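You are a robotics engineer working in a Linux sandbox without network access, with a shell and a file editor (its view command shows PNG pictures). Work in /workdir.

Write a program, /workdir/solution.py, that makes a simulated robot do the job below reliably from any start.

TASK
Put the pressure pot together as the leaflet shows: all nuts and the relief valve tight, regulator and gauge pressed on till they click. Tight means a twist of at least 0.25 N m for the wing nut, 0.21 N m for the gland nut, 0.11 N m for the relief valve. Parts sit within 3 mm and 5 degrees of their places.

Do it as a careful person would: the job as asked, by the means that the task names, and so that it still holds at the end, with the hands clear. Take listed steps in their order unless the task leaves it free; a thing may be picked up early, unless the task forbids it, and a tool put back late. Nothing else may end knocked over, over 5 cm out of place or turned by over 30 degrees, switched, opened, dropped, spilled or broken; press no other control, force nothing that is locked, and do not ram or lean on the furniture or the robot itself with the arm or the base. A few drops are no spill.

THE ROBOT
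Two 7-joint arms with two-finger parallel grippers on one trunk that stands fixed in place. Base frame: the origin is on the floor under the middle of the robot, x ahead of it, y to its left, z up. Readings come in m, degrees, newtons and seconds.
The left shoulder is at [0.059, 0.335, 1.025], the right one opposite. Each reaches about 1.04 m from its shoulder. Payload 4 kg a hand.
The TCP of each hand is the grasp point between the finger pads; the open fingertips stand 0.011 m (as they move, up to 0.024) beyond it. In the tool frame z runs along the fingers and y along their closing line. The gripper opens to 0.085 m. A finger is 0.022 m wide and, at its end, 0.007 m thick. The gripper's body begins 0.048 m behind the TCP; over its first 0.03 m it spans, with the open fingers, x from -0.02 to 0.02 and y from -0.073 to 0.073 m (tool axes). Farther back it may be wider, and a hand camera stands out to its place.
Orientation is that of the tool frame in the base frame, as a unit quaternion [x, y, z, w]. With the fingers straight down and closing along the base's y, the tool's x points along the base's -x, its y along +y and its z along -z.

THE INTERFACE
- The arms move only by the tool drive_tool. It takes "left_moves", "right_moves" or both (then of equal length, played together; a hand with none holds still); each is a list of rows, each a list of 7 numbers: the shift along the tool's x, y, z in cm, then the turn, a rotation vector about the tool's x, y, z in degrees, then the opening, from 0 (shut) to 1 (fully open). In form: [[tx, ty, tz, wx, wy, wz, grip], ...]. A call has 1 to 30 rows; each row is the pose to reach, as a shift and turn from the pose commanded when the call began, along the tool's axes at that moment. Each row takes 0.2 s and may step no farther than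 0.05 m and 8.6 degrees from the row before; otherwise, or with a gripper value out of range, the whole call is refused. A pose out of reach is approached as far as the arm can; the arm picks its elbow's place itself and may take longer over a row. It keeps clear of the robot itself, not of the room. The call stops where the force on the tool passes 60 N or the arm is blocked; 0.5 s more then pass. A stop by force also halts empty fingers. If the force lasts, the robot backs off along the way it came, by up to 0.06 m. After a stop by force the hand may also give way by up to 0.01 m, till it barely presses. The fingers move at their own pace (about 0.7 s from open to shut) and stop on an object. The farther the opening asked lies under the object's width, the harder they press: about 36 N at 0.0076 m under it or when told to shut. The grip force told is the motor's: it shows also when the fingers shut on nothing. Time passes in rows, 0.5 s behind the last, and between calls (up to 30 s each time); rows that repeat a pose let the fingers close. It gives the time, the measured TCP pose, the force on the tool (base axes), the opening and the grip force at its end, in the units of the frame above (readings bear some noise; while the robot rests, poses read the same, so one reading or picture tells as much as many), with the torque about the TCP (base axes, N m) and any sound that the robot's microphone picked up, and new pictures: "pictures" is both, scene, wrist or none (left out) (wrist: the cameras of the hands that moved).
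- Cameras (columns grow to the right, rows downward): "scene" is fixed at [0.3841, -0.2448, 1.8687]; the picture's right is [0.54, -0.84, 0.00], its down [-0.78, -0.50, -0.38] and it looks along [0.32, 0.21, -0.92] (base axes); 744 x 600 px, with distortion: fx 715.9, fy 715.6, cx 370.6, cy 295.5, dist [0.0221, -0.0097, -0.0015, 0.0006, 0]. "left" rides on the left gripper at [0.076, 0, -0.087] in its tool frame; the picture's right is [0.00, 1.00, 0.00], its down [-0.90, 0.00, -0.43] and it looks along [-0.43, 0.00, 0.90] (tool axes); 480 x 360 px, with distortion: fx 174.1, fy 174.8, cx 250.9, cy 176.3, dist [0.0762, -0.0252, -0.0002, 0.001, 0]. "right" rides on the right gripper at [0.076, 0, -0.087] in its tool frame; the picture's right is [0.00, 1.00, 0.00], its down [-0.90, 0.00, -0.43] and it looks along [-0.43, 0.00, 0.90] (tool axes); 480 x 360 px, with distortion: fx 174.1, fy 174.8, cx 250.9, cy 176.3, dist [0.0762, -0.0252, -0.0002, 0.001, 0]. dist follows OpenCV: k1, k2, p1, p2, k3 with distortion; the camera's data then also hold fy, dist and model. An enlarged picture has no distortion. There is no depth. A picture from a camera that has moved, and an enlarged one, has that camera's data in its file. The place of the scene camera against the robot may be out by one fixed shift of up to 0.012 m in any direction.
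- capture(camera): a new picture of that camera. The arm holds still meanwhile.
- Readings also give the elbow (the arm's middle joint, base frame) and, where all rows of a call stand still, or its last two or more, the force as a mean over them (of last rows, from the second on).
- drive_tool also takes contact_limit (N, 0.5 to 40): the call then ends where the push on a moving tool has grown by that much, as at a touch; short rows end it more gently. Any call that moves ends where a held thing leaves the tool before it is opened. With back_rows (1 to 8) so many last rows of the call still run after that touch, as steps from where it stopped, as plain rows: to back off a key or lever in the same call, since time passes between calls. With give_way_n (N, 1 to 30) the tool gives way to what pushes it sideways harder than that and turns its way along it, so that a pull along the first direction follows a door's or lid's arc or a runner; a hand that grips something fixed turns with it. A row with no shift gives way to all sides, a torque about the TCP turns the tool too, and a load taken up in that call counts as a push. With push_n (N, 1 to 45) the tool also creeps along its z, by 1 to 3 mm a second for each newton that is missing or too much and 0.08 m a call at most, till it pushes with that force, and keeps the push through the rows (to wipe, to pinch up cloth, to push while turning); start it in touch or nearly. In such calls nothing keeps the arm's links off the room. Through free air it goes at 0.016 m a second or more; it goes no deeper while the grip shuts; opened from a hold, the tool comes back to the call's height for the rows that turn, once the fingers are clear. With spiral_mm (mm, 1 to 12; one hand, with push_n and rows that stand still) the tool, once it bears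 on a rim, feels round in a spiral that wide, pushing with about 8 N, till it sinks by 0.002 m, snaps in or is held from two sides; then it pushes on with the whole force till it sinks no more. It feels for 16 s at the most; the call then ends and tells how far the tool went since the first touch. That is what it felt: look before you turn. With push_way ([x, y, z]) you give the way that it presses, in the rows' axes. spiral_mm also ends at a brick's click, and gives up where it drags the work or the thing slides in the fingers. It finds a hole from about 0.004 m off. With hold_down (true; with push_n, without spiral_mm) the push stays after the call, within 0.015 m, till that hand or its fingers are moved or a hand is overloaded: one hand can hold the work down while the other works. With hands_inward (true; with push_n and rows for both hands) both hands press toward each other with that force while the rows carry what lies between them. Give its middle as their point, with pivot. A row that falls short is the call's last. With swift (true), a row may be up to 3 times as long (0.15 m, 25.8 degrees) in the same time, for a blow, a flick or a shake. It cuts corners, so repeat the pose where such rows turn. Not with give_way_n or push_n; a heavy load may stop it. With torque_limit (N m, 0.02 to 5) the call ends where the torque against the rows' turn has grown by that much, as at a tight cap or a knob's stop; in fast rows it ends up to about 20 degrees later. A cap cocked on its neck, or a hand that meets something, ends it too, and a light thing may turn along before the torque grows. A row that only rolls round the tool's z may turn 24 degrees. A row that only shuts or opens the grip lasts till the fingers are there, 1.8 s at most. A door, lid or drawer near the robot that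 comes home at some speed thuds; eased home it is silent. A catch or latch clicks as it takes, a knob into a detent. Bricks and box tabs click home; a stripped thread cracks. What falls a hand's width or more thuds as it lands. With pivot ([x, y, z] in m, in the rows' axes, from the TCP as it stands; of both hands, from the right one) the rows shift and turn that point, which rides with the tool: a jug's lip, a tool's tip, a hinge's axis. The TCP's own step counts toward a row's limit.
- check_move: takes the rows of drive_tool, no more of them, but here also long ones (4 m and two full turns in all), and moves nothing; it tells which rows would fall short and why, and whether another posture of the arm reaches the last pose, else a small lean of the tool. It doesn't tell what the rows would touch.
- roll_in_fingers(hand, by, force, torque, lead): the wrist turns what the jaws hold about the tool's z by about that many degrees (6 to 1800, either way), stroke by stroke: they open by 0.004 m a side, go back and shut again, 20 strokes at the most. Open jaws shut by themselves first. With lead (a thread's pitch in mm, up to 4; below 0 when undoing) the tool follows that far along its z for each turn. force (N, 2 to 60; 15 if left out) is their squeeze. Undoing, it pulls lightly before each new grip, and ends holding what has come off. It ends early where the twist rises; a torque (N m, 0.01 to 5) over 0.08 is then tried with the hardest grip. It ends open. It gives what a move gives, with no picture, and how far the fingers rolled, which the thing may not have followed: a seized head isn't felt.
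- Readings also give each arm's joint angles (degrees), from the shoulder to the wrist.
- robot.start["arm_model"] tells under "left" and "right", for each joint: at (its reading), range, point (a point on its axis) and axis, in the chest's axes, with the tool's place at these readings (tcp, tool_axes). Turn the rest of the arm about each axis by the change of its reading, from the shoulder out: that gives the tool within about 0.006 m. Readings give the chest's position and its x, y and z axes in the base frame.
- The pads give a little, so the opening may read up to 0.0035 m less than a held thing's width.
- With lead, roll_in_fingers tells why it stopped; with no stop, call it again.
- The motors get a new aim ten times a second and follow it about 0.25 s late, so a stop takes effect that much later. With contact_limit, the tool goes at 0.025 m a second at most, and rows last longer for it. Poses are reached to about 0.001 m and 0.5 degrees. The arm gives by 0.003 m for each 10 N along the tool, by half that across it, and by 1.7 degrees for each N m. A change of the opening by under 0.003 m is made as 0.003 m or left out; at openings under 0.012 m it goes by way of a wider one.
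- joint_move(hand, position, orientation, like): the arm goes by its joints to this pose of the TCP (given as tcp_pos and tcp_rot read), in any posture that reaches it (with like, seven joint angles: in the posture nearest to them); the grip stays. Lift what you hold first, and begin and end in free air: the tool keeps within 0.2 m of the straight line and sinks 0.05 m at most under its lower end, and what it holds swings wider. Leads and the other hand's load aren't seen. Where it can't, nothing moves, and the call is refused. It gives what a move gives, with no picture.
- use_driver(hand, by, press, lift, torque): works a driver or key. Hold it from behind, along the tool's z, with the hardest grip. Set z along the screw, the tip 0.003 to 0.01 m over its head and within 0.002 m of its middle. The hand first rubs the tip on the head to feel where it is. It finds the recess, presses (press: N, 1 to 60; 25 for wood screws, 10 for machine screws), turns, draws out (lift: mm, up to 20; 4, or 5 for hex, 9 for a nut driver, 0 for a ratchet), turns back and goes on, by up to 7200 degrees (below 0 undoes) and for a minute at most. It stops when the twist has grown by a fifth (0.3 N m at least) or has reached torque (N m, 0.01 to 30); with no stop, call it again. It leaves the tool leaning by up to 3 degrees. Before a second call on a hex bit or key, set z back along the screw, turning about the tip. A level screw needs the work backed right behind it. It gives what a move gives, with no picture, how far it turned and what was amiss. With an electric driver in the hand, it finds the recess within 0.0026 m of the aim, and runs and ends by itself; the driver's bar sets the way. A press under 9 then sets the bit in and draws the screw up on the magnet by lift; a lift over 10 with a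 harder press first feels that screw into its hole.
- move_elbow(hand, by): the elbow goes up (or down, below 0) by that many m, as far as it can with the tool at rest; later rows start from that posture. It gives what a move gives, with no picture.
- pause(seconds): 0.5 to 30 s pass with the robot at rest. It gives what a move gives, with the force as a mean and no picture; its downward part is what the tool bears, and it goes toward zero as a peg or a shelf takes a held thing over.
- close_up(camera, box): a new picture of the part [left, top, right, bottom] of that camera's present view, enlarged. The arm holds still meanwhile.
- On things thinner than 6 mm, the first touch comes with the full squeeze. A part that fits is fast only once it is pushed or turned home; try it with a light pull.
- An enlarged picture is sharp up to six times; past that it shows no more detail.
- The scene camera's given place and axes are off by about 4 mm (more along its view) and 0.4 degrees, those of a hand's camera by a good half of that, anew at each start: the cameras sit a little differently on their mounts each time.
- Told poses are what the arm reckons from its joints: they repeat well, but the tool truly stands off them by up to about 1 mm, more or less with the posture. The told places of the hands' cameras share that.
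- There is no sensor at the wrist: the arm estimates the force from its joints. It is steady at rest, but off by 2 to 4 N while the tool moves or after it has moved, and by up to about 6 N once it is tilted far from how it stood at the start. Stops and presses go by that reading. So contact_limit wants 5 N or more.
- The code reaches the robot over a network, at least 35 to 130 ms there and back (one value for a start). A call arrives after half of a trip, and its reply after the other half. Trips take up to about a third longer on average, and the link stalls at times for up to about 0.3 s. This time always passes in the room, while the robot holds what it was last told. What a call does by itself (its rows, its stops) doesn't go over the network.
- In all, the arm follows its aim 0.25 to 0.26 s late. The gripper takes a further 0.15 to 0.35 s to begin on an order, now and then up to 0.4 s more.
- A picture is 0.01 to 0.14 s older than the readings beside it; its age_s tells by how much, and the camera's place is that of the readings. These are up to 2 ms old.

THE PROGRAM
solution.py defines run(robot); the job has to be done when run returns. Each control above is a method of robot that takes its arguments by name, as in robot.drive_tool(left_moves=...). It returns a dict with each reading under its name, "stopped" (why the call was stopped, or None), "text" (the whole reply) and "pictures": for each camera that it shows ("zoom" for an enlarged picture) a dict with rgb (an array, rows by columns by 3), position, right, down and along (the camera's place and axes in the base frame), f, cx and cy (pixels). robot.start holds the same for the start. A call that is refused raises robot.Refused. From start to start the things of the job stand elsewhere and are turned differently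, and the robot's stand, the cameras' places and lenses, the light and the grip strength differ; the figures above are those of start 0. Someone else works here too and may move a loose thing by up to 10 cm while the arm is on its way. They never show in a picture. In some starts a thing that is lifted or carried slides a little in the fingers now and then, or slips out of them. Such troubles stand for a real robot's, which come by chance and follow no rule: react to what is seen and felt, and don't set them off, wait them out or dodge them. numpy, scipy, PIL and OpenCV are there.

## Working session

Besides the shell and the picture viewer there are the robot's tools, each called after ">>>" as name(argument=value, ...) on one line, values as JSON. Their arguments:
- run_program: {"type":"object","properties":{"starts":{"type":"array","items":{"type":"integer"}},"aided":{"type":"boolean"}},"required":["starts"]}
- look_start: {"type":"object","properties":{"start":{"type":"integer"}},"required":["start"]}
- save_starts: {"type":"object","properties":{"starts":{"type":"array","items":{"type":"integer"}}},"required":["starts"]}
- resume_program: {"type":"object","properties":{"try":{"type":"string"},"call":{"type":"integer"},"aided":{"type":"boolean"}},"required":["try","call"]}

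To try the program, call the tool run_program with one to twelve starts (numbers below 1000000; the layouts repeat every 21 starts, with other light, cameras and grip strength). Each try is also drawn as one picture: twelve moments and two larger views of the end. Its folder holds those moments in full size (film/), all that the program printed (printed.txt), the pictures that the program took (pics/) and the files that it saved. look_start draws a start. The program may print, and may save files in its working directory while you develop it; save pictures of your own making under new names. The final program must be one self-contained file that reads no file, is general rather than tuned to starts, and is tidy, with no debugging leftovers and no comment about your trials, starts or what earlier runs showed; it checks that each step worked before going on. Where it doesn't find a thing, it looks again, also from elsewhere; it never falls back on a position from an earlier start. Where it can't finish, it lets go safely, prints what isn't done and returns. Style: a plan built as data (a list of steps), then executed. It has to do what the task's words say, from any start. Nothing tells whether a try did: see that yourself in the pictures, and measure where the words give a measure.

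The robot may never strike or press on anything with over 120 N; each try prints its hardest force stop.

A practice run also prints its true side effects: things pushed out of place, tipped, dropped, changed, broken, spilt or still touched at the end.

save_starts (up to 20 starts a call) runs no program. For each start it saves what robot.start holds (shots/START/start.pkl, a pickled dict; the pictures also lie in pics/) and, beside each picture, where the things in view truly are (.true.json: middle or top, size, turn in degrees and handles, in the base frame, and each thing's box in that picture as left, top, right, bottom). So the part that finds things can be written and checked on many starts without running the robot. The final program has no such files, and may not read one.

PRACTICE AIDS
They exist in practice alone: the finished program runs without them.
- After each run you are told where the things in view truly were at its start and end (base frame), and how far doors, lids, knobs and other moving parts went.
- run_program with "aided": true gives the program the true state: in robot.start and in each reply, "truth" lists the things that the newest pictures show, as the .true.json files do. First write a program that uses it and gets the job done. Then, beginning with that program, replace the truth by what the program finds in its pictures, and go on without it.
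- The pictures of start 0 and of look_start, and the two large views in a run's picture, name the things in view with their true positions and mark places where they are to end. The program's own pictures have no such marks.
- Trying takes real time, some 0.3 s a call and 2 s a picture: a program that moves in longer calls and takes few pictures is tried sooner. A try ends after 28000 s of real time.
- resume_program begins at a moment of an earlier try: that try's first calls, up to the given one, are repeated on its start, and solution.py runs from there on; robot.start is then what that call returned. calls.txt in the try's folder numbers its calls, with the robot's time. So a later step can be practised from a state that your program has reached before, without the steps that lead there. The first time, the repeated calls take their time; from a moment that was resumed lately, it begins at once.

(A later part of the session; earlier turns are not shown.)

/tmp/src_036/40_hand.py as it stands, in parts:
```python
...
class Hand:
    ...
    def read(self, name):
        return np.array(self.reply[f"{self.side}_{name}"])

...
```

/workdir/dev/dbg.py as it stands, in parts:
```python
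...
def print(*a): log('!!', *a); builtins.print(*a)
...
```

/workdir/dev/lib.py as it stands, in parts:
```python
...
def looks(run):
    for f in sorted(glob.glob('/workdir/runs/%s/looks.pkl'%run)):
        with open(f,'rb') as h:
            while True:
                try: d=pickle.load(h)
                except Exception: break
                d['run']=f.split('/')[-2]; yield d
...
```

```bash
cd /workdir; cat dev/lib.py; cat /tmp/w.py | head -40; cat /tmp/w2.py; cat /tmp/m.py; cat dev/b1.py; cat dev/ed.py
```

```text
import glob,json,pickle,sys,time
from scipy.optimize import least_squares
for _f in sorted(glob.glob('/workdir/src/*.py')): exec(compile(open(_f).read(),_f,'exec'))
np.set_printoptions(suppress=True, precision=4, linewidth=200)
def loadpic(path):
    p=json.load(open(path+'.json')); p['rgb']=cv2.imread(path+'.png')[...,::-1].copy(); return p
def overlay(view,shape,pose,text='',k=1,im=None,marks=True):
    if im is None: im=cv2.resize(np.ascontiguousarray(view.rgb[...,::-1]),None,fx=k,fy=k,interpolation=cv2.INTER_CUBIC)
    e=seen_edges(view,shape,pose)
    for u in view.project(pose(e[:,:3])): cv2.circle(im,tuple(int(round(((c+0.5)*k-0.5)*16)) for c in u),12,(255,0,255),-1,cv2.LINE_AA,4)
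    cv2.putText(im,text,(4,16),0,0.5,(0,255,255),1)
    return im
def sheet(ims,cols,W=480,path='/tmp/a.png'):
    ims=[cv2.resize(i,(W,W*3//4),interpolation=cv2.INTER_AREA) for i in ims]
    while len(ims)%cols: ims.append(np.zeros_like(ims[0]))
    cv2.imwrite(path,np.vstack([np.hstack(ims[i:i+cols]) for i in range(0,len(ims),cols)]))
def ps(p): return '(%.1f %.1f %.1f) yaw %.1f tilt %.1f'%(*(p.p*1000),p.yaw,p.tilt)
def ring_stats(view,shape,pose,reach=1.5*MM,marks=False):
    e=seen_edges(view,shape,pose)
    miss,sl,clear,pix=edge_misses(view,e,pose,reach,pose.R)
    P=pose(e[:,:3]); uv=view.project(P); _,n,_,_=steps_across(view,e,pose,2)
    per=np.sum((view.project(pose(e[:,:3]+1e-4*e[:,6:9]))-uv)*n,1)/0.1
    key=np.round(np.column_stack([e[:,2]/MM,np.hypot(e[:,0],e[:,1])/MM,e[:,11]]),1); out=[]
    for k in np.unique(key,axis=0):
        m=np.all(key==k,1)
        if m.sum()>5:
            d=(miss/per)[m]; out.append('z%.1f r%.1f s%d n%d: %+.2f±%.2f c%.2f'%(*k,m.sum(),np.median(d),1.48*np.median(abs(d-np.median(d))),clear[m].mean()))
    return ' | '.join(out)
def unwrap(view,pose,z,r0,r1,k=12,W=900,marks=(),at=(0,0)):
    a=np.linspace(0,2*np.pi,W,endpoint=False); r=np.arange(r1,r0,-1/k)
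    P=np.stack([r[:,None]*np.cos(a)+at[0],r[:,None]*np.sin(a)+at[1],np.full((len(r),W),z)],-1)*MM
    uv=view.project(pose(P)).astype(np.float32); im=cv2.remap(np.ascontiguousarray(view.rgb[...,::-1]),uv[...,0],uv[...,1],cv2.INTER_CUBIC)
    for m in marks: im[int((r1-m)*k),::6]=(255,0,255)
    im[-2:]=0
    return im
def dview(d,mount=np.zeros(6)):
    back=Pose(*d['tool']).inverse(); boxes=hand_boxes(d['gap'])[:10]+np.array([-1,1])[:,None]*1.2*MM
    return View(d['pic'],Pose(*d['tool'])@CAMERA,mount,lambda p,e: behind_boxes(boxes,back(p),back(e)))
def bundle(views,make,x0,sig,solids,iters=(3,2,1,0.6,0.4),verbose=True):
    """make(x)->(mount,pose,edges). numeric bundle"""
    x=np.array(x0,float); sig=np.array(sig,float)
    for reach in iters:
        mount,pose,E=make(x); found=[]
        for v in views:
            v.remount(mount); eye=pose.inverse()(v.eye)
            fac=np.sum(unit(eye-E[:,:3])*E[:,6:9],1); keep=(E[:,11]==ALL)|(E[:,11]*fac>0)
            P=pose(E[:,:3]); keep&=~behind(solids,E[:,:3],eye,-0.7*MM)&v.shows(P)
            if v.hidden: keep&=~v.hidden(P,v.eye)
            if keep.sum()<3: continue
            miss,sl,clear,pix=edge_misses(v,E[keep],pose,reach*MM,np.eye(3)); uv,n,_,_=steps_across(v,E[keep],pose,2)
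            found.append((v,keep,uv+n*miss[:,None],n,clear,pix))
        def res(x):
            mount,pose,E=make(x); out=[]
            for v,keep,uv,n,clear,pix in found:
                v.remount(mount); out.append(np.sum((v.project(pose(E[keep,:3]))-uv)*n,1)*pix/MM*np.sqrt(clear))
            return out
        r=least_squares(lambda y:np.r_[np.concatenate(res(y))/max(0.15,0.2*reach)*0.4,(y-x0)/sig],x,x_scale=sig,loss='soft_l1',f_scale=0.5,max_nfev=8); x=r.x
    if verbose: print('per view rms',np.round([1.48*np.median(abs(o)) for o in res(x)],2))
    return x
TN={'pot':'pressure pot','liner':'pot liner','gasket':'lid gasket','lid':'pot lid','tube':'pick-up tube','washer':'clamp washer','wing nut':'wing nut','gland nut':'gland nut','valve':'relief valve','regulator':'air regulator','gauge':'air gauge','board':'nut board','block':'fittings block'}
def layout(n):
    out={}
    for m in (n%21,n%21+21):
        for f in glob.glob('/workdir/shots/%d/pics/*.true.json'%m):
            d=json.load(open(f)); d=d if isinstance(d,list) else d['things']
            for t in d:
                k=[a for a,b in TN.items() if b==t['name']]
                if not k: continue
                p=np.array(t['centre']); p[2]=t['foot_top_z'][0]; yaw=t['yaw']+90
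                if k[0]=='regulator': p-=toward(yaw+90)*0.0065
                L=out.setdefault(k[0],[])
                if all(flat(q.p-p)>0.01 for q in L): L.append(Pose.upright(p,yaw))
    return out
M5=dict(right=np.array([-1.6549,0.6687,-3.9106,1.1883,-2.985,-0.9628])*MM,left=np.array([-0.1096,0.9956,1.404,0.6074,-0.6968,-0.3212])*MM)
def refine(V,rings,solids,pose,zsig=0.7,rsig=0.7,show=True):
    """rings: list of (z,r,cue,sign,side[,at]); refine z,r with per-view shifts"""
    nR=len(rings); nV=len(V); x=np.zeros(2*nR+2+2*nV); x0=x.copy(); sig=np.r_[np.tile([zsig,rsig],nR),5,5,np.full(2*nV,0.25)]
    ns=[int(np.clip(6*r[1],36,160)) for r in rings]
    def edges(x): return np.vstack([ring(r[0]+x[2*i],r[1]+x[2*i+1],*r[2:],n=ns[i]) for i,r in enumerate(rings)])
    idx=np.repeat(np.arange(nR),ns)
    def vp(x,j): return pose.shifted(np.r_[x[2*nR:2*nR+2]+x[2*nR+2+2*j:2*nR+4+2*j],0]*MM)
    for reach in (1.0,0.7,0.5,0.3,0.25):
        E=edges(x); found=[]
        for j,v in enumerate(V):
            p=vp(x,j); eye=p.inverse()(v.eye); fac=np.sum(unit(eye-E[:,:3])*E[:,6:9],1); keep=(E[:,11]==ALL)|(E[:,11]*fac>0)
            P=p(E[:,:3]); keep&=~behind(solids,E[:,:3],eye,-1.0*MM)&v.shows(P)
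            if v.hidden: keep&=~v.hidden(P,v.eye)
            if keep.sum()<3: continue
            miss,sl,clear,pix=edge_misses(v,E[keep],p,reach*MM,np.eye(3)); uv,n,_,_=steps_across(v,E[keep],p,2)
            found.append((j,keep,uv+n*miss[:,None],n,clear,pix))
        def res(x):
            E=edges(x); return np.concatenate([np.sum((V[j].project(vp(x,j)(E[keep,:3]))-uv)*n,1)*pix/MM*np.sqrt(clear) for j,keep,uv,n,clear,pix in found])
        x=least_squares(lambda y:np.r_[res(y)/max(0.1,0.3*reach)*0.5,(y-x0)/sig],x,loss='soft_l1',f_scale=0.5,max_nfev=6).x
    r=res(x); ii=np.concatenate([idx[f[1]] for f in found]); cl=np.concatenate([f[4] for f in found])
    for i,g in enumerate(rings):
        m=ii==i
        if m.any(): print('   ',g,'-> z%.2f r%.2f  mad %.2f clear %.2f n%d'%(g[0]+x[2*i],g[1]+x[2*i+1],1.48*np.median(abs(r[m])),cl[m].mean(),m.sum()))
    print('    pos',(pose.p*1000)[:2]+x[2*nR:2*nR+2],'shifts',np.round(x[2*nR+2:],2))
def topview(v,pose,z,half,k=8):
    g=np.arange(-half,half,1/k); X,Y=np.meshgrid(g,-g)
    uv=v.project(pose(np.stack([X,Y,0*X+z],-1)*MM)).astype(np.float32); im=cv2.remap(np.ascontiguousarray(v.rgb[...,::-1]),uv[...,0],uv[...,1],cv2.INTER_CUBIC)
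    for m in np.arange(-(half//5)*5,half,5): im[int((m+half)*k),::5]=(255,0,255) if m else (0,255,255); im[::5,int((m+half)*k)]=(255,0,255) if m else (0,255,255)
    return im
def looks(run):
    for f in sorted(glob.glob('/workdir/runs/%s/looks.pkl'%run)):
        with open(f,'rb') as h:
            while True:
                try: d=pickle.load(h)
                except Exception: break
                d['run']=f.split('/')[-2]; yield d
def lview(d):
    pic=dict(d['pic']); pic['rgb']=cv2.imdecode(np.frombuffer(d['jpg'],np.uint8),1)[...,::-1].copy()
    back=Pose(*d['tool']).inverse(); boxes=hand_boxes(d['gap'])[:10]+np.array([-1,1])[:,None]*1.2*MM
    return View(pic,Pose(*d['told']),d['mount'],lambda p,e: behind_boxes(boxes,back(p),back(e)))
def tpose(name,t):
    p=np.array(t['centre']); p[2]=t['foot_top_z'][0]; yaw=t['yaw']+90
    if name=='regulator': p-=toward(yaw+90)*0.0065
    return Pose.upright(p,yaw)
def tview(d,*but):
    """view with occluders from the truth"""
    v=lview(d); fingers=v.hidden; S=[np.zeros((0,5))]
    for k,n in TN.items():
        if k in SHAPES and k not in but:
            S+=[cylinders(SHAPES[k],tpose(k,t)) for t in d['truth'].get(n,[]) if t['tilt']<10]
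    S=np.vstack(S); v.hidden=lambda p,e: fingers(p,e)|behind(S,p+2.5*MM*unit(e-p),e,0.5*MM)
    return v
exec(open('/workdir/dev/lib.py').read())
from multiprocessing import Pool
C=pickle.load(open('/workdir/dev/cases.pkl','rb'))
def world(d,c):
    S=[np.zeros((0,5))]; T=d['truth']; pot=Pose(*d['pot']) if d.get('pot') else None
    for k,n in TN.items():
        if k in SHAPES and k not in('pot','lid','gasket','liner'):
            S+=[cylinders(SHAPES[k],tpose(k,t)) for t in T.get(n,[]) if t['tilt']<10 and flat(np.array(t['centre'])-c['t']['centre'])>0.002]
    t=T.get('pressure pot'); pot=tpose('pot',t[0]) if t else pot
    if pot: S.append(cylinders(SHAPES['closed pot'],pot))
    S=np.vstack(S); v=lview(d); fingers=v.hidden; v.hidden=lambda p,e: fingers(p,e)|behind(S,p+2.5*MM*unit(e-p),e,0.5*MM)
    return v,S,pot
def one(i):
    c=C[i]; d=c['wide'][0]; v,S,pot=world(d,c); part=Part(c['kind']); tc=np.array(c['t']['centre']); t0=time.time()
    if tc[2]<0.7: return '%d floor'%i
    mid=np.array([*tc[:2],BENCH])+[0.03,-0.02,0]; found=[]
    corners=np.array([(x,y,0) for x in (1,-1) for y in (1,-1)])
    for m,r in [(mid+UP*0.003,0.125)]+([(pot.p+UP*0.11,0.09)] if pot else []):
        for k in corners:
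            spot=m+k*r/2
            for shape,poses in ((part.shape,[Pose(spot)]),(FALLEN[part.kind],part.fallen_over(spot))):
                for sc,p in scan(v,shape,poses,r/2+0.002,count=2):
                    if sc>0.25:
                        up=p.tilt<1; sh=shape if not up or shape.period<360 else shape.plain
                        s=fit([v],sh,find_yaw(v,sh,p),(0.005,0.005,0.004,0.1*(not up),0.1*(not up),0.1))
                        top=s.pose(UP*shape.height/2); e=v.eye; beyond=e+(top-e)*(e[2]-m[2]-0.004)/(e[2]-top[2])
                        if not behind(S,beyond[None],e,3*MM)[0]: found.append((sc*s.quality,sc,s.pose,top))
    found.sort(key=lambda f:-f[0])
    near=lambda f: flat(f[3]-tc)<0.012+0.02*(part.kind=='tube')
    T=[f for f in found if near(f)]; F=[f for f in found if not near(f)]
    s=lambda f:'%.2f(%.2f) t%2.0f z%3.0f'%(f[0],f[1],f[2].tilt,(f[3][2]-BENCH)*1000)
    return '%2d %-9s t%2d z%3.0f | true %s | false %s %.0fs'%(i,c['kind'],c['t']['tilt'],(tc[2]-BENCH)*1000,s(T[0]) if T else '-',s(F[0])+' (%.0f %.0f)'%tuple(F[0][3][:2]*1000) if F else '-',time.time()-t0)
if __name__=='__main__':
    with Pool(2) as p: print('\n'.join(p.map(one,[int(a) for a in sys.argv[1:]] or range(len(C)),chunksize=1)))
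exec(open('/tmp/w.py').read().split('def one')[0])
def one(i):
    c=C[i]; d=c['wide'][0]; v,S,pot=world(d,c); part=Part(c['kind'],home=Pose()); tc=np.array(c['t']['centre']); t0=time.time()
    cr=Crew.__new__(Crew); cr.look=lambda *a: v
    if tc[2]>0.84: found=cr.candidates(None,[part],pot.p+UP*0.11,0.095)
    else: found=cr.candidates(None,[part],np.array([*tc[:2],BENCH])+[0.03,-0.02,0],0.125)
    found.sort(key=lambda f:-f.score)
    near=lambda f: flat(f.middle-tc)<0.015
    T=[f for f in found if near(f)]; F=[f for f in found if not near(f)]
    s=lambda f:'%.2f t%2.0f z%3.0f d%.0f'%(f.score,f.pose.tilt,(f.middle[2]-BENCH)*1000,flat(f.middle-tc)*1000)
    return '%2d %-9s t%2d z%3.0f | true %s | false %s %.0fs'%(i,c['kind'],c['t']['tilt'],(tc[2]-BENCH)*1000,s(T[0]) if T else '-',s(F[0]) if F else '-',time.time()-t0)
with Pool(2) as p: print('\n'.join(p.map(one,[int(a) for a in sys.argv[1:]],chunksize=1)))
exec(open('/tmp/w.py').read().split('def one')[0])
def one(i):
    c=C[i]; part=Part(c['kind']); tc=np.array(c['t']['centre']); t0=time.time()
    if not c['close']: return '%d none'%i,None
    V=[world(d,c)[0] for d in c['close']]
    part.pose=part.resting(np.array([tc[0]+0.004,tc[1]-0.005,(BENCH+0.11 if tc[2]>0.84 else BENCH)+0.005]),turn((0,1,0),c['t']['tilt']))
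    s=make_out(V,part); sh=FALLEN[part.kind]
    return '%2d %-9s t%2d | q%.2f t%.0f d%s %.0fs'%(i,c['kind'],c['t']['tilt'],s.quality,s.pose.tilt,np.round((s.pose(sh.middle)-tc)*1000,1),time.time()-t0),overlay(V[0],sh,s.pose,'%d q%.2f'%(i,s.quality),k=1)
if __name__=='__main__':
    with Pool(2) as p: R=p.map(one,[int(a) for a in sys.argv[1:]] or range(len(C)),chunksize=1)
    print('\n'.join(r[0] for r in R)); sheet([r[1] for r in R if r[1] is not None][:12],4,400)
"""dev build: src + dbg + x1 + extras; optional state from RUN:KEY"""
import sys,glob,base64,py_compile
parts=[open(f).read() for f in sorted(glob.glob('/workdir/src/*.py'))+['/workdir/dev/dbg.py','/workdir/dev/x1.py']]
for a in sys.argv[1:]:
    if ':' in a:
        run,key=a.split(':'); f=glob.glob('/workdir/runs/%03d_*%s/state_%s.pkl'%(int(run.split('_')[0]),'start'+run.split('_')[1] if '_' in run else '',key))[0]
        parts.append('STATE=%r\n'%open(f,'rb').read())
    else: parts.append(open(a).read())
open('/workdir/solution.py','w').write('\n'.join(parts)); py_compile.compile('/workdir/solution.py',doraise=True)
def sub(path, old, new, count=1):
    s=open(path).read()
    assert s.count(old)>=1, (path, old[:60])
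    open(path,'w').write(s.replace(old,new,count))
def span(path, first, after, new):
    s=open(path).read(); a=s.index(first); b=s.index(after,a) if after else len(s)
    open(path,'w').write(s[:a]+new+s[b:])
S='src/20_shapes.py'; V='src/30_vision.py'; H='src/40_hand.py'; P='src/50_plan.py'; B='src/60_bench.py'; C='src/70_crew.py'; J='src/75_job.py'
```

```bash
cd /workdir; ls runs/037_start134 | grep -v fit0 | grep -v fit1| grep -v fit2 | grep -v fit3 | head -20; cat runs/037_start134/printed.txt | cut -c1-160; grep -n "regulator" runs/037_start134/log.txt | cut -c1-230 | head -30
```

```text
calls.txt
film
film.png
log.txt
looks.pkl
pics
printed.txt
solution.py
state_10.pkl
state_12.pkl
state_13.pkl
state_14.pkl
state_4.pkl
state_7.pkl
trouble: the washer slipped out of the fingers
trouble: the fingers didn't close on the washer
trouble: a move was refused: row 1 steps farther than a row can; nothing moved
trouble: the fingers didn't close on the washer
trouble: the wing nut slipped out of the fingers
trouble: the tube slipped out of the fingers
trouble: the tube doesn't go on
trouble: the tube isn't where it was
trouble: the fingers didn't close on the tube
trouble: the fingers met something beside the tube
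trouble: the fingers met something beside the tube
trouble: the fingers met something beside the tube
trouble: the closed pot isn't where it was
trouble: the closed pot isn't where it was
trouble: the closed pot isn't where it was
trouble: the valve slipped out of the fingers
trouble: the gauge slipped out of the fingers
trouble: the regulator slipped out of the fingers
trouble: there is no room to take the regulator
trouble: there is no room to take the regulator
trouble: there is no room to take the regulator
trouble: there is no room to take the regulator
trouble: there is no room to take the regulator
trouble: there is no room to take the regulator
trouble: there is no room to take the regulator
trouble: there is no room to take the regulator
trouble: there is no room to take the regulator
889:> press_on regulator
890:> pick regulator
894:  fit131 locate regulator (571.5 125.5 748.0) yaw -2.2 tilt 0.0 q0.89 d+0.0-0.2-0.0 TRUE+0.2-0.0+0.0 y+0 t0
898:  fit132 locate regulator (571.4 125.8 748.2) yaw -0.7 tilt 0.0 q0.79 d+0.3+0.2+0.3 TRUE+0.4-0.3-0.2 y-1 t0
899:  fit133 settle regulator (571.5 125.6 748.6) yaw -2.4 tilt 0.0 q0.82 d+0.1-0.2+0.4 TRUE+0.3-0.1-0.6 y+0 t0
900:  fit134 settle regulator (571.3 125.8 748.0) yaw -1.1 tilt 0.0 q0.77 d-0.2+0.3+0.0 TRUE+0.5-0.3-0.0 y-1 t0
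904:  fit135 check_load regulator (571.7 125.8 748.0) yaw -1.1 tilt 0.0 q0.86 d+0.1-0.2-0.0 TRUE+0.1-0.3-0.0 y-1 t0
906:> line_up left regulator
909:DROP regulator row 8 (686.8 72.2 850.1) yaw 4.2 tilt 0.1
912:!! trouble: the regulator slipped out of the fingers
916:  cands regulator 0.80 (647 25 757) t80; regulator 0.56x (640 -13 757) t94; regulator 0.24x (624 4 772) t44; regulator 0.21 (639 11 773) t0;
917:> examine regulator 
922:  made out regulator q0.71 (653.2 53.8 756.3) yaw 91.3 tilt 90.8 TRUE-5.3+1.6-3.9 t90
923:  fit136 make_out regulator (653.2 53.8 756.3) yaw 91.3 tilt 90.8 q0.71 d+0.0+0.0+0.0 TRUE-4.8-28.2-26.3 y-13 t90
924:> press_on regulator
925:> pick regulator
926:> pick_fallen regulator
927:> draw_pot regulator
933:!! trouble: there is no room to take the regulator
938:  cands regulator 0.76 (645 25 761) t78; regulator 0.36x (584 17 775) t23; regulator 0.30x (634 9 772) t0; regulator 0.29x (622 9 772) t45;
939:> examine regulator 
945:  made out regulator q0.68 (653.2 54.0 756.5) yaw 103.6 tilt 91.0 TRUE-5.3+1.4-4.0 t90
946:  fit139 make_out regulator (653.2 54.0 756.5) yaw 103.6 tilt 91.0 q0.68 d+0.0+0.0+0.0 TRUE-4.8-28.4-26.5 y-26 t90
947:> press_on regulator
948:> pick regulator
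949:> pick_fallen regulator
950:> draw_pot regulator
956:!! trouble: there is no room to take the regulator
961:  cands regulator 0.77 (645 25 761) t78; regulator 0.52x (638 -12 760) t92; regulator 0.35x (586 17 775) t21; regulator 0.33 (648 24 762) t83;
962:> examine regulator 
```

```bash
cd /workdir; cat dev/dbg.py dev/x1.py | cut -c1-220
```

```text
# ---- development logging
import pickle, time, builtins, traceback
np.set_printoptions(suppress=True, precision=4, linewidth=220)
LOG = open('log.txt', 'w')
def log(*a): builtins.print(*a, file=LOG, flush=True)
def print(*a): log('!!', *a); builtins.print(*a)
def ps(p): return '(%.1f %.1f %.1f) yaw %.1f tilt %.1f' % (*(p.p*1000), p.yaw, p.tilt)
SPY = [None]
class Spy:
    def __init__(s, robot):
        s.r = robot; s.start = robot.start; s.Refused = robot.Refused; s.n = 0; s.truth = {}; s.note(robot.start); SPY[0] = s; s.fresh = {}
        if 'left' not in (robot.start.get('pictures') or {}) or 'right' not in robot.start['pictures']:
            s.start = dict(s.pause(seconds=0.5)); s.start['pictures'] = {c: s.capture(camera=c)['pictures'][c] for c in ('left', 'right', 'scene')}
    def note(s, r):
        seen = {}
        for t in r.get('truth', []) or []: seen.setdefault(t['name'], []).append(t)
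        if r.get('pictures'): s.fresh = seen
        s.truth.update(seen)
    def __getattr__(s, name):
        def f(**k):
            r = getattr(s.r, name)(**k); s.n += 1; s.note(r); s.last = list(r['pictures'].values())[0] if r.get('pictures') else None
            h = k.get('hand') or ('left' if 'left_moves' in k else 'right' if 'right_moves' in k else None)
            if h:
                R = Rotation.from_quat(r[h+'_tcp_rot']).as_matrix(); sw, yw = swing_and_twist(R)
                opts = ' '.join('%s=%.3g' % (a[:3], b) for a, b in k.items() if not a.endswith('_moves') and a != 'hand' and b)
                extra = ' | '.join(l for l in r['text'].split('\n') if not l.startswith(('t:', 'left_', 'right_', 'chest', 'right joints allow', 'left joints allow')))
                extra = re.sub(r'stopped in row (\d+) \(\w+ hand\): the (force|torque) (on the tool changed|grew).*?(\||$)', r'STOP-\2 row \1 ', extra)
                log('  #%d t%.0f %s %s %s' % (s.n, r['t'], h[0], name if name != 'drive_tool' else 'n%d' % len(k[h+'_moves']), opts), '(%.1f %.1f %.1f)' % tuple(np.array(r[h+'_tcp_pos'])*1000), 'yaw%.1f ln%.1f' % (yw, np
                    'F %.0f %.0f %.0f' % tuple(r[h+'_contact_force']), 'Mz %.2f' % r[h+'_moment'][2], 'gap%.1f/%.0f' % (r[h+'_finger_gap']*1000, r[h+'_grasp_force']), 'q%.0f,%.0f' % tuple(np.array(r[h+'_joint angles'])[[
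            return r
        return f
TN={'pot':'pressure pot','closed pot':'pressure pot','liner':'pot liner','gasket':'lid gasket','lid':'pot lid','tube':'pick-up tube','washer':'clamp washer','wing nut':'wing nut','gland nut':'gland nut','valve':'relief v
def tpose(name, t):
    p=np.array(t['centre']); p[2]=t['foot_top_z'][0]; yaw=t['yaw']+90
    if name=='regulator': p-=toward(yaw+90)*0.0065
    return Pose.upright(p,yaw)
def versus(name, pose):
    ts = SPY[0].fresh.get(TN.get(name), [])
    if not ts: return ''
    t = min(ts, key=lambda t: flat(np.array(t['centre']) - pose.p)); q = tpose(name, t)
    return 'TRUE%+.1f%+.1f%+.1f y%+.0f t%.0f' % (*((q.p - pose.p) * 1000), wrap(q.yaw - pose.yaw, SHAPES[name].period) * (SHAPES[name].marks is not None), t['tilt'])
_fit = fit; NFIT = [0]; QUIET = [0]
def fit(views, shape, pose, *a, **k):
    r = _fit(views, shape, pose, *a, **k)
    if QUIET[0]: return r
    name = [n for n, s in (*SHAPES.items(), *FALLEN.items()) if s is shape]; name = name[0] if name else '?'
    import sys; who = sys._getframe(1).f_code.co_name
    if who == 'check_pot' and name == '?': return r
    if who == 'pot_follows':
        L = sys._getframe(1).f_locals
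        if 'seen' not in L or (abs(wrap(L['before'].yaw - L['seen'].pose.yaw)) < 1.5 and r.quality > 0.5): return r
        log('  follows q%.2f/%.2f turn %.1f' % (L['seen'].quality, r.quality, wrap(L['before'].yaw - L['seen'].pose.yaw)), 'd%+.1f%+.1f' % tuple((L['seen'].pose.p - L['before'].p)[:2] * 1000), versus(name, L['seen'].pose
        return r
    if who == '<genexpr>': TRIES.append((views, shape, pose, r)); return r
    NFIT[0] += 1; show(views, shape, pose, r, who, name); return r
TRIES = []
def flush(who):
    if TRIES:
        views, shape, pose, r = max(TRIES, key=lambda t: t[3].quality); pose = TRIES[0][2]
        log('  tries', ' '.join('%.2f' % t[3].quality for t in TRIES)); NFIT[0] += 1; TRIES.clear()
        show(views, shape, pose, r, who, [n for n, s in SHAPES.items() if s is shape][0])
def show(views, shape, pose, r, who, name):
    log('  fit%d %s %s' % (NFIT[0], who, name), ps(r.pose), 'q%.2f' % r.quality, 'd%+.1f%+.1f%+.1f' % tuple((r.pose.p - pose.p) * 1000), versus(name, r.pose))
    for i, view in enumerate(views[-1:]):
        im = np.ascontiguousarray(view.rgb[..., ::-1]); e = seen_edges(view, shape, r.pose)
        for u in view.project(r.pose(e[:, :3])): cv2.circle(im, tuple(int(round(c * 16)) for c in np.clip(u, -999, 9999)), 8, (255, 0, 255), -1, cv2.LINE_AA, 4)
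        cv2.putText(im, '%d %s %s q%.2f' % (NFIT[0], who, name, r.quality), (4, 16), 0, 0.5, (0, 255, 255), 1)
        cv2.imwrite('fit%03d_%d.jpg' % (NFIT[0], i), im, [cv2.IMWRITE_JPEG_QUALITY, 88])
_scan = scan
def scan(*a, **k):
    r = _scan(*a, **k)
    if not QUIET[0]: log('  scan %.2f' % r[0][0])
    return r
_cand = Crew.candidates
def candidates(*a):
    QUIET[0] = 1
    try: return _cand(*a)
    finally: QUIET[0] = 0
Crew.candidates = candidates
def true_line(kind, pose):
    ts = SPY[0].truth.get(TN[kind], []); m = pose(SHAPES[kind].middle)
    if not ts: return ''
    t = min(ts, key=lambda t: flat(np.array(t['centre']) - m))
    return 'TRUE%+.1f%+.1f%+.1f t%.0f' % (*((np.array(t['centre']) - m) * 1000), t['tilt'])
_assign = Crew.assign
def assign(self, found):
    parts = self.missing; first = not any(p.home for p in parts)
    if not first: log('  cands', *['%s %.2f%s (%.0f %.0f %.0f) t%.0f;' % (f.kind, f.score, 'x' * int(self.explained(f)), *(f.middle * 1000), f.pose.tilt) for f in sorted(found, key=lambda f: -f.score)[:4]])
    _assign(self, found); SPY[0].fresh = SPY[0].truth
    for kind in {p.kind: 0 for p in parts} if first else ():
        mine = [p.pose for p in parts if p.kind == kind and not p.missing]
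        c = sorted([f for f in found if f.kind == kind], key=lambda f: -f.score)
        log('  assign', kind, *['%.2f %s' % (max([f.score for f in c if flat(f.pose.p - p.p) < 0.012] or [0]), versus(kind, p) or ps(p)) for p in mine], '| next', ['%.2f (%.0f %.0f)' % (f.score, *(f.pose.p[:2]*1000)) for
Crew.assign = assign
_make_out = make_out
def make_out(views, part):
    QUIET[0] = 1
    try: r = _make_out(views, part)
    finally: QUIET[0] = 0
    NFIT[0] += 1; log('  made out', part.kind, 'q%.2f' % r.quality, ps(r.pose), true_line(part.kind, r.pose)); show(views[:1], FALLEN[part.kind], r.pose, r, 'make_out', part.kind)
    return r
def traced(cls, name):
    f = getattr(cls, name)
    def g(self, *a, **k):
        if name not in ('check_load','check_pot','sight_seated'): log('>', name, *[getattr(getattr(x, 'step', x), 'kind', None) or getattr(x, 'side', '') for x in a])
        try: return f(self, *a, **k)
        finally: flush(name)
    setattr(cls, name, g)
for n in 'check_load check_pot sight_seated run_round carry search calibrate draw_pot pick line_up inspect recover screw_on press_on put_back tighten grip_again push_on_top examine pick_fallen'.split():
    if hasattr(Job, n): traced(Job, n)
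JOB = []
_look = Hand.look; LOOKS = open('looks.pkl', 'wb')
def look(self, points, others, past_load=True):
    v = _look(self, points, others, past_load); spy = SPY[0]
    import sys; f = sys._getframe(1); who = []
    while f and len(who) < 6: who.append(f.f_code.co_name); f = f.f_back
    pickle.dump(dict(n=spy.n, side=self.side, tool=(self.pose.p, self.pose.R), told=(v.told.p, v.told.R), mount=self.mount, gap=self.gap, who=who, truth=spy.fresh, pot=JOB and JOB[0].pot.pose and (JOB[0].pot.pose.p, JOB[
                     load=self.load and (self.load.part.kind, self.load.pose.p, self.load.pose.R), pic={k: x for k, x in spy.last.items() if k != 'rgb'},
                     jpg=cv2.imencode('.jpg', v.rgb[..., ::-1], [cv2.IMWRITE_JPEG_QUALITY, 97])[1].tobytes()), LOOKS); LOOKS.flush()
    return v
Hand.look = look

def tp(p): return None if p is None else (p.p.tolist(),p.R.tolist())
def fp(t): return None if t is None else Pose(*t)
def save_state(job,key,**extra):
    b=job.bench
    st=dict(pot=(b.pot.kind,tp(b.pot.pose)),parts=[(p.kind,tp(p.pose),tp(p.seat),tp(p.home)) for p in b.parts],stands=b.stands.tolist(),boards=b.boards.tolist(),
            hands=[((h.mount.tolist(),tp(h.camera)),h.opening,tp(h.aim),h.landings,h.load and (b.parts.index(h.load.part),tp(h.load.pose),h.load.gap,h.load.quality)) for h in job.hands.values()],extra=extra)
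    pickle.dump(st,open('state_%s.pkl'%key,'wb'),2); log('=== state',key,'after call',SPY[0].n)
def load_state(job):
    st=pickle.loads(STATE); b=job.bench; b.pot.kind=st['pot'][0]; b.pot.pose=fp(st['pot'][1]); b.pot.missing=False; b.parts=[Part(k,fp(a),False,fp(h[0] if h else a),fp(c)) for k,a,c,*h in st['parts']]; b.stands=np.array(
    for h,(m,o,a,l,ld) in zip(job.hands.values(),st['hands']): h.mount,h.camera,h.opening,h.aim,h.landings,h.load=*((np.array(m[0]),fp(m[1])) if len(m)==2 else (np.array(m),CAMERA)),o,fp(a),l,ld and Load(b.parts[ld[0]],f
    return st['extra']
def tlog(*names):
    for n in names: log('   TRUE',n,[(t['centre'],t['yaw'],t['tilt'],t['foot_top_z']) for t in SPY[0].truth.get(TN[n],[])])
```

```bash
cd /workdir; grep -n -B12 -A6 "refused" runs/037_start134/log.txt | cut -c1-330 | head -40; grep -n "washer" runs/037_start134/log.txt | cut -c1-200 | head -30
```

```text
47-  #41 t373 r n16  (468.3 -228.7 1008.7) yaw-179.9 ln25.7 F 3 -2 1 Mz -0.24 gap85.2/0 q117,-32 
48-  cands washer 0.92x (531 -300 750) t20; washer 0.90x (532 -300 746) t0; washer 0.86x (529 -233 750) t19; washer 0.86x (599 -225 750) t20;
49-> examine washer 
50-  #44 t378 r n7  (598.6 -225.7 897.9) yaw-168.7 ln0.2 F -3 0 2 Mz 0.02 gap85.2/0 q76,-12 
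51-  #47 t383 r n14  (598.6 -225.2 898.1) yaw101.4 ln0.1 F 1 -0 0 Mz -0.02 gap85.2/0 q77,-89 
52-  #50 t389 r n21  (598.7 -225.4 898.4) yaw-102.0 ln0.2 F 0 -0 2 Mz -0.09 gap85.2/0 q76,46 
53-  #51 t390 r n4  (598.7 -225.5 897.8) yaw-78.7 ln0.1 F -1 0 1 Mz -0.02 gap85.2/0 q76,67 
54-  made out washer q0.55 (598.6 -224.8 754.3) yaw 27.5 tilt 30.4 TRUE+0.4+0.5-1.0 t31
55-  fit7 make_out washer (598.6 -224.8 754.3) yaw 27.5 tilt 30.4 q0.55 d+0.0+0.0+0.0 TRUE+1.4+0.8-8.3 y-0 t31
56-> pick washer
57-> pick_fallen washer
58-  #54 t410 r n21  (622.4 -217.8 897.3) yaw168.5 ln26.3 F -1 -2 -1 Mz -0.03 gap32.0/0 q19,-23 right hand out of reach, approached as far as the arm can: row 19 (row 19: joint 6 at its end (1 is at the shoulder); short by 0.002 m and 3.0 degrees)
59:!! trouble: a move was refused: row 1 steps farther than a row can; nothing moved
60-> recover
61-> search
62-> pick washer
63-> pick_fallen washer
64-  #56 t417 r n16  (623.6 -230.7 898.1) yaw73.6 ln26.0 F -2 0 1 Mz 0.21 gap32.0/0 q28,-111 
65-  #57 t419 r n5  (623.0 -229.9 811.0) yaw73.6 ln26.1 F -0 1 0 Mz 0.27 gap32.0/0 q35,-108 
1:> pick washer
6:  fit1 locate washer (526.6 -168.5 755.1) yaw 0.0 tilt 0.0 q0.92 d+0.1+0.2-0.9 TRUE+0.4+0.5+0.9 y+0 t0
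9:  fit2 locate washer (526.9 -168.0 756.3) yaw 0.0 tilt 0.0 q0.87 d+0.3+0.3+1.2 TRUE+0.1-0.0-0.3 y+0 t0
10:  fit3 settle washer (526.5 -168.4 755.1) yaw 0.0 tilt 0.0 q0.83 d-0.4-0.4-1.2 TRUE+0.5+0.4+0.9 y+0 t0
11:  fit4 settle washer (526.8 -168.0 756.0) yaw 0.0 tilt 0.0 q0.87 d+0.3+0.3+0.0 TRUE+0.2+0.0-0.0 y+0 t0
15:  fit5 check_load washer (526.4 -167.3 756.0) yaw 0.0 tilt 0.0 q0.75 d-0.0+0.1-0.0 TRUE+0.6+0.3-0.0 y+0 t2
17:> line_up right washer
20:DROP washer row 10 (596.7 -219.3 900.0) yaw -11.8 tilt 0.2
23:!! trouble: the washer slipped out of the fingers
27:  cands washer 0.91x (529 -234 750) t20; washer 0.91x (532 -300 750) t19; washer 0.89x (530 -234 747) t0; washer 0.87x (532 -301 746) t0;
28:> examine washer 
32:  made out washer q0.46 (596.7 -228.8 756.6) yaw 28.8 tilt 39.9 TRUE+0.1+0.5-2.2 t39
33:  fit6 make_out washer (596.7 -228.8 756.6) yaw 28.8 tilt 39.9 q0.46 d+0.0+0.0+0.0 TRUE+1.3+0.8-10.6 y-0 t39
34:> pick washer
35:> pick_fallen washer
43:!! trouble: the fingers didn't close on the washer
48:  cands washer 0.92x (531 -300 750) t20; washer 0.90x (532 -300 746) t0; washer 0.86x (529 -233 750) t19; washer 0.86x (599 -225 750) t20;
49:> examine washer 
54:  made out washer q0.55 (598.6 -224.8 754.3) yaw 27.5 tilt 30.4 TRUE+0.4+0.5-1.0 t31
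55:  fit7 make_out washer (598.6 -224.8 754.3) yaw 27.5 tilt 30.4 q0.55 d+0.0+0.0+0.0 TRUE+1.4+0.8-8.3 y-0 t31
56:> pick washer
57:> pick_fallen washer
62:> pick washer
63:> pick_fallen washer
70:!! trouble: the fingers didn't close on the washer
76:  cands washer 0.90x (531 -300 750) t19; washer 0.90x (529 -233 750) t20; washer 0.89x (532 -300 746) t0; washer 0.86x (529 -233 747) t0;
77:> examine washer 
83:  made out washer q0.84 (599.4 -221.3 749.5) yaw -0.0 tilt 0.0 TRUE+0.6-0.7-1.5 t0
84:  fit8 make_out washer (599.4 -221.3 749.5) yaw -0.0 tilt 0.0 q0.84 d+0.0+0.0+0.0 TRUE+0.6-0.7-1.5 y-0 t0
85:> pick washer
```

```bash
cd /workdir; sed -n '35,43p;63,70p' runs/037_start134/log.txt | cut -c1-200; grep -n "tube" runs/037_start134/log.txt | cut -c1-250 | head -60
```

```text
> pick_fallen washer
  #33 t360 r n21  (614.6 -240.0 897.6) yaw-166.6 ln20.8 F 0 -0 2 Mz 0.09 gap31.6/0 q50,3 
  #34 t362 r n7  (618.8 -242.9 897.6) yaw-125.4 ln27.0 F 0 -0 2 Mz 0.21 gap31.6/0 q39,43 
  #35 t363 r n5  (618.6 -243.4 811.7) yaw-125.2 ln27.2 F -1 -1 2 Mz 0.31 gap31.6/0 q45,44 
  #36 t364 r n1  (613.3 -239.0 799.6) yaw-125.2 ln27.1 F 1 -2 1 Mz 0.30 gap31.6/0 q48,44 
  #37 t365 r n1 con=7 (605.7 -234.1 781.0) yaw-125.3 ln27.1 F -1 -0 3 Mz 0.32 gap31.6/0 q51,43 
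  #38 t367 r n1  (605.7 -234.0 781.8) yaw-125.2 ln27.2 F -1 0 3 Mz 0.37 gap18.0/0 q51,43 
  #39 t368 r n1  (605.6 -234.0 780.5) yaw-125.2 ln27.2 F -0 -0 3 Mz 0.27 gap32.0/0 q51,43 
!! trouble: the fingers didn't close on the washer
> pick_fallen washer
  #56 t417 r n16  (623.6 -230.7 898.1) yaw73.6 ln26.0 F -2 0 1 Mz 0.21 gap32.0/0 q28,-111 
  #57 t419 r n5  (623.0 -229.9 811.0) yaw73.6 ln26.1 F -0 1 0 Mz 0.27 gap32.0/0 q35,-108 
  #58 t420 r n1  (617.1 -228.2 799.2) yaw73.6 ln26.1 F -1 -2 1 Mz -0.07 gap32.0/0 q39,-108 
  #59 t421 r n1 con=7 (608.0 -226.0 780.9) yaw73.6 ln26.1 F 1 -1 2 Mz 0.33 gap32.0/0 q43,-107 
  #60 t422 r n1  (608.2 -226.6 780.5) yaw73.6 ln26.1 F -1 0 1 Mz 0.44 gap18.0/0 q43,-107 
  #61 t423 r n1  (608.2 -226.6 780.6) yaw73.6 ln26.1 F -1 0 1 Mz 0.43 gap32.0/0 q43,-107 
!! trouble: the fingers didn't close on the washer
190:> pick tube
195:  fit33 locate tube (578.5 295.5 748.6) yaw -0.0 tilt 0.0 q0.85 d+0.3-0.1+0.6 TRUE+0.5+0.5-0.6 y-0 t0
198:  fit34 locate tube (578.5 295.4 748.8) yaw -0.0 tilt 0.0 q0.84 d+0.2-0.0+0.3 TRUE+0.5+0.6-0.8 y-0 t0
199:  fit35 settle tube (578.6 295.5 748.9) yaw -0.0 tilt 0.0 q0.84 d+0.1+0.0+0.1 TRUE+0.4+0.5-0.9 y-0 t0
200:  fit36 settle tube (578.2 295.5 748.1) yaw -0.0 tilt 0.0 q0.83 d-0.4-0.0+0.1 TRUE+0.8+0.5-0.1 y-0 t0
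204:  fit37 check_load tube (578.4 295.6 748.1) yaw 0.0 tilt 0.1 q0.79 d+0.2-0.0+0.0 TRUE+0.6+0.4-0.1 y-0 t0
206:> line_up left tube
209:DROP tube row 4 (636.2 171.2 796.7) yaw -20.8 tilt 0.8
212:!! trouble: the tube slipped out of the fingers
216:  cands tube 0.36 (593 84 785) t61; tube 0.26 (600 108 750) t89; tube 0.25 (600 135 756) t85; tube 0.24x (561 177 821) t0;
217:> examine tube 
222:  made out tube q0.40 (603.9 178.5 748.1) yaw 101.7 tilt 90.3 TRUE+32.3+54.5+3.3 t92
223:  fit38 make_out tube (603.9 178.5 748.1) yaw 101.7 tilt 90.3 q0.40 d+0.0+0.0+0.0 TRUE+29.1-21.5-10.1 y+0 t92
224:> examine tube 
230:  made out tube q0.40 (604.3 185.1 747.7) yaw -94.0 tilt 88.6 TRUE+31.9+47.8+1.5 t92
231:  fit39 make_out tube (604.3 185.1 747.7) yaw -94.0 tilt 88.6 q0.40 d+0.0+0.0+0.0 TRUE+28.7-28.1-9.7 y-0 t92
232:> examine tube 
238:  made out tube q0.38 (604.3 176.4 748.0) yaw -95.6 tilt 89.8 TRUE+31.9+56.5+2.7 t92
239:  fit40 make_out tube (604.3 176.4 748.0) yaw -95.6 tilt 89.8 q0.38 d+0.0+0.0+0.0 TRUE+28.7-19.4-10.0 y-0 t92
242:  cands tube 0.32x (574 -42 936) t0; tube 0.31x (574 -42 936) t0; tube 0.14 (561 27 931) t0;
246:  cands tube 0.50 (756 -443 786) t60; tube 0.50 (749 -426 783) t62; tube 0.47 (750 -426 781) t64; tube 0.46 (751 -431 785) t60;
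247:> examine tube 
253:  made out tube q0.48 (786.4 -487.1 749.9) yaw 110.2 tilt 88.9 TRUE-123.4+574.3-0.3 t92
254:  fit41 make_out tube (786.4 -487.1 749.9) yaw 110.2 tilt 88.9 q0.48 d+0.0+0.0+0.0 TRUE-153.4+644.1-11.9 y+0 t92
255:> pick tube
256:> pick_fallen tube
264:> line_up right tube
271:  fit42 check_load tube (580.8 -20.2 903.3) yaw 123.5 tilt 0.3 q0.56 d-0.3+0.4+0.0 TRUE+52.2+177.2-165.3 y+0 t92
279:  fit45 check_load tube (588.5 -32.3 873.9) yaw 123.6 tilt 5.4 q0.65 d-6.9+8.7-12.1 TRUE+44.5+189.3-135.9 y+0 t92
285:  fit46 check_load tube (595.6 -41.0 886.5) yaw 123.5 tilt 0.2 q0.63 d-0.0-0.6+0.0 TRUE+37.4+198.0-148.5 y+0 t92
291:  fit47 check_load tube (595.0 -42.4 886.7) yaw 123.6 tilt 1.3 q0.63 d+0.3-1.6+0.4 TRUE+38.0+199.4-148.7 y+0 t92
297:  fit48 check_load tube (594.8 -40.7 886.4) yaw 123.5 tilt 0.1 q0.67 d-0.1-0.1-0.0 TRUE+38.2+197.7-148.4 y+0 t92
303:  fit49 check_load tube (594.6 -42.3 886.6) yaw 123.5 tilt 0.1 q0.68 d+0.1-0.5-0.0 TRUE+38.4+199.3-148.6 y+0 t92
309:  fit50 check_load tube (596.0 -42.1 885.8) yaw 123.5 tilt 0.8 q0.69 d+0.4-1.2-0.4 TRUE+37.0+199.1-147.8 y+0 t92
315:  fit51 check_load tube (595.8 -42.1 885.9) yaw 123.7 tilt 0.0 q0.63 d+0.1-0.3+0.0 TRUE+37.2+199.1-147.9 y+0 t92
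319:!! trouble: the tube doesn't go on
338:> pick tube
341:  fit54 locate tube (728.0 -219.2 740.7) yaw 91.2 tilt 0.3 q0.25 d+0.2+1.0+0.6 TRUE-95.0+376.2-2.7 y+0 t92
342:!! trouble: the tube isn't where it was
346:  cands tube 0.36x (601 -267 819) t0; tube 0.33x (598 -227 819) t0; tube 0.23 (607 -167 786) t61; tube 0.21 (609 -243 783) t62;
347:> examine tube 
352:  made out tube q0.39 (609.4 -282.6 747.8) yaw 83.5 tilt 88.7 TRUE+26.2+363.6+1.5 t92
353:  fit55 make_out tube (609.4 -282.6 747.8) yaw 83.5 tilt 88.7 q0.39 d+0.0+0.0+0.0 TRUE+23.6+439.6-9.8 y+0 t92
354:> examine tube 
360:  made out tube q0.32 (605.6 -153.0 749.0) yaw 104.0 tilt 90.1 TRUE+25.7+386.0+2.1 t92
361:  fit56 make_out tube (605.6 -153.0 749.0) yaw 104.0 tilt 90.1 q0.32 d+0.0+0.0+0.0 TRUE+27.4+310.0-11.0 y+0 t92
362:> examine tube 
368:  made out tube q0.36 (610.5 -327.6 748.6) yaw 95.4 tilt 88.8 TRUE+25.1+408.7+0.7 t92
369:  fit57 make_out tube (610.5 -327.6 748.6) yaw 95.4 tilt 88.8 q0.36 d+0.0+0.0+0.0 TRUE+22.5+484.6-10.6 y+0 t92
371:  cands tube 0.31x (573 -41 937) t0; tube 0.31x (573 -41 937) t0; tube 0.15 (560 28 932) t0; tube 0.12 (546 39 897) t59;
375:  cands tube 0.43 (487 -139 751) t89; tube 0.42x (574 -278 820) t0; tube 0.41 (485 4 749) t91; tube 0.40 (493 -148 786) t60;
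376:> examine tube 
382:  made out tube q0.36 (484.6 -81.2 737.7) yaw 89.8 tilt 91.7 TRUE+148.4+314.2+15.6 t92
383:  fit58 make_out tube (484.6 -81.2 737.7) yaw 89.8 tilt 91.7 q0.36 d+0.0+0.0+0.0 TRUE+148.4+238.2+0.3 y+0 t92
384:> examine tube 
390:  made out tube q0.42 (484.6 37.3 738.0) yaw -90.3 tilt 87.9 TRUE+148.2+195.7+10.2 t92
391:  fit59 make_out tube (484.6 37.3 738.0) yaw -90.3 tilt 87.9 q0.42 d+0.0+0.0+0.0 TRUE+148.4+119.7+0.0 y-0 t92
392:> examine tube 
397:  made out tube q0.42 (484.3 74.3 737.1) yaw -91.0 tilt 89.5 TRUE+148.2+158.7+13.3 t92
398:  fit60 make_out tube (484.3 74.3 737.1) yaw -91.0 tilt 89.5 q0.42 d+0.0+0.0+0.0 TRUE+148.7+82.7+0.9 y-0 t92
```

```bash
cd /workdir; cat > /tmp/t1.py <<'E'
exec(open('/workdir/dev/lib.py').read())
L=[d for d in looks('037_start134')]
for i,d in enumerate(L):
    if ('candidates' in d['who'] or 'examine' in d['who']) and 160<d['n']<520: print(i,d['n'],d['who'][:3],np.round(d['tool'][0]*1000),[(np.round(np.array(t['centre'])*1000).tolist(),t['tilt']) for t in d['truth'].get('pick-up tube',[])])
E
OMP_NUM_THREADS=1 python3 /tmp/t1.py | head -50
```

```text
39 179 ['look', 'candidates', 'candidates'] [ 505.  171. 1008.] [([633.0, 157.0, 751.0], 92)]
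40 182 ['look', 'examine', 'g'] [592.  84. 918.] [([633.0, 157.0, 751.0], 92)]
41 185 ['look', 'examine', 'g'] [593.  84. 918.] [([633.0, 157.0, 751.0], 92)]
42 189 ['look', 'examine', 'g'] [593.  84. 918.] [([633.0, 157.0, 751.0], 92)]
43 193 ['look', 'examine', 'g'] [600. 108. 911.] [([633.0, 157.0, 751.0], 92)]
44 196 ['look', 'examine', 'g'] [600. 109. 911.] [([633.0, 157.0, 751.0], 92)]
45 200 ['look', 'examine', 'g'] [600. 108. 910.] [([633.0, 157.0, 751.0], 92)]
46 204 ['look', 'examine', 'g'] [600. 135. 898.] [([633.0, 157.0, 751.0], 92)]
47 207 ['look', 'examine', 'g'] [600. 135. 898.] [([633.0, 157.0, 751.0], 92)]
48 211 ['look', 'examine', 'g'] [600. 135. 898.] [([633.0, 157.0, 751.0], 92)]
49 215 ['look', 'candidates', 'candidates'] [ 524.  -42. 1038.] [([633.0, 157.0, 751.0], 92)]
50 219 ['look', 'candidates', 'candidates'] [ 519.  241. 1059.] [([633.0, 157.0, 751.0], 92)]
51 220 ['look', 'candidates', 'candidates'] [ 519.  241. 1059.] [([633.0, 157.0, 751.0], 92)]
52 221 ['look', 'candidates', 'candidates'] [ 519.  241. 1059.] [([633.0, 157.0, 751.0], 92)]
53 222 ['look', 'candidates', 'candidates'] [ 519.  241. 1059.] [([633.0, 157.0, 751.0], 92)]
54 225 ['look', 'candidates', 'candidates'] [ 518. -241. 1059.] [([633.0, 157.0, 751.0], 92)]
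55 226 ['look', 'candidates', 'candidates'] [ 518. -241. 1059.] [([633.0, 157.0, 751.0], 92)]
56 227 ['look', 'candidates', 'candidates'] [ 518. -241. 1059.] [([633.0, 157.0, 751.0], 92)]
57 228 ['look', 'candidates', 'candidates'] [ 518. -241. 1059.] [([633.0, 157.0, 751.0], 92)]
58 232 ['look', 'examine', 'g'] [ 755. -444.  912.] [([633.0, 157.0, 751.0], 92)]
59 235 ['look', 'examine', 'g'] [ 756. -443.  913.] [([633.0, 157.0, 751.0], 92)]
60 239 ['look', 'examine', 'g'] [ 756. -443.  913.] [([633.0, 157.0, 751.0], 92)]
73 319 ['look', 'candidates', 'candidates'] [ 594. -219. 1008.] [([633.0, 157.0, 751.0], 92)]
74 322 ['look', 'examine', 'g'] [ 607. -166.  918.] [([633.0, 157.0, 751.0], 92)]
75 325 ['look', 'examine', 'g'] [ 607. -167.  918.] [([633.0, 157.0, 751.0], 92)]
76 329 ['look', 'examine', 'g'] [ 607. -167.  918.] [([633.0, 157.0, 751.0], 92)]
77 333 ['look', 'examine', 'g'] [ 609. -242.  910.] [([633.0, 157.0, 751.0], 92)]
78 336 ['look', 'examine', 'g'] [ 610. -243.  909.] [([633.0, 157.0, 751.0], 92)]
79 340 ['look', 'examine', 'g'] [ 609. -242.  910.] [([633.0, 157.0, 751.0], 92)]
80 344 ['look', 'examine', 'g'] [ 601. -268.  945.] [([633.0, 157.0, 751.0], 92)]
81 347 ['look', 'examine', 'g'] [ 600. -267.  946.] [([633.0, 157.0, 751.0], 92)]
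82 351 ['look', 'examine', 'g'] [ 601. -268.  946.] [([633.0, 157.0, 751.0], 92)]
83 354 ['look', 'candidates', 'candidates'] [ 523.  -42. 1038.] [([633.0, 157.0, 751.0], 92)]
84 358 ['look', 'candidates', 'candidates'] [ 520.  241. 1059.] [([633.0, 157.0, 751.0], 92)]
85 359 ['look', 'candidates', 'candidates'] [ 520.  241. 1059.] [([633.0, 157.0, 751.0], 92)]
86 360 ['look', 'candidates', 'candidates'] [ 520.  241. 1059.] [([633.0, 157.0, 751.0], 92)]
87 361 ['look', 'candidates', 'candidates'] [ 520.  241. 1059.] [([633.0, 157.0, 751.0], 92)]
88 364 ['look', 'candidates', 'candidates'] [ 519. -240. 1059.] [([633.0, 157.0, 751.0], 92)]
89 365 ['look', 'candidates', 'candidates'] [ 519. -240. 1059.] [([633.0, 157.0, 751.0], 92)]
90 366 ['look', 'candidates', 'candidates'] [ 519. -240. 1059.] [([633.0, 157.0, 751.0], 92)]
91 367 ['look', 'candidates', 'candidates'] [ 519. -240. 1059.] [([633.0, 157.0, 751.0], 92)]
92 371 ['look', 'examine', 'g'] [ 487. -139.  910.] [([633.0, 157.0, 751.0], 92)]
93 374 ['look', 'examine', 'g'] [ 487. -139.  911.] [([633.0, 157.0, 751.0], 92)]
94 378 ['look', 'examine', 'g'] [ 488. -139.  911.] [([633.0, 157.0, 751.0], 92)]
95 382 ['look', 'examine', 'g'] [484.   4. 914.] [([633.0, 157.0, 751.0], 92)]
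96 385 ['look', 'examine', 'g'] [485.   5. 915.] [([633.0, 157.0, 751.0], 92)]
97 389 ['look', 'examine', 'g'] [485.   4. 915.] [([633.0, 157.0, 751.0], 92)]
98 392 ['look', 'examine', 'g'] [490.  36. 915.] [([633.0, 157.0, 751.0], 92)]
99 395 ['look', 'examine', 'g'] [491.  36. 915.] [([633.0, 157.0, 751.0], 92)]
100 399 ['look', 'examine', 'g'] [491.  36. 915.] [([633.0, 157.0, 751.0], 92)]
```

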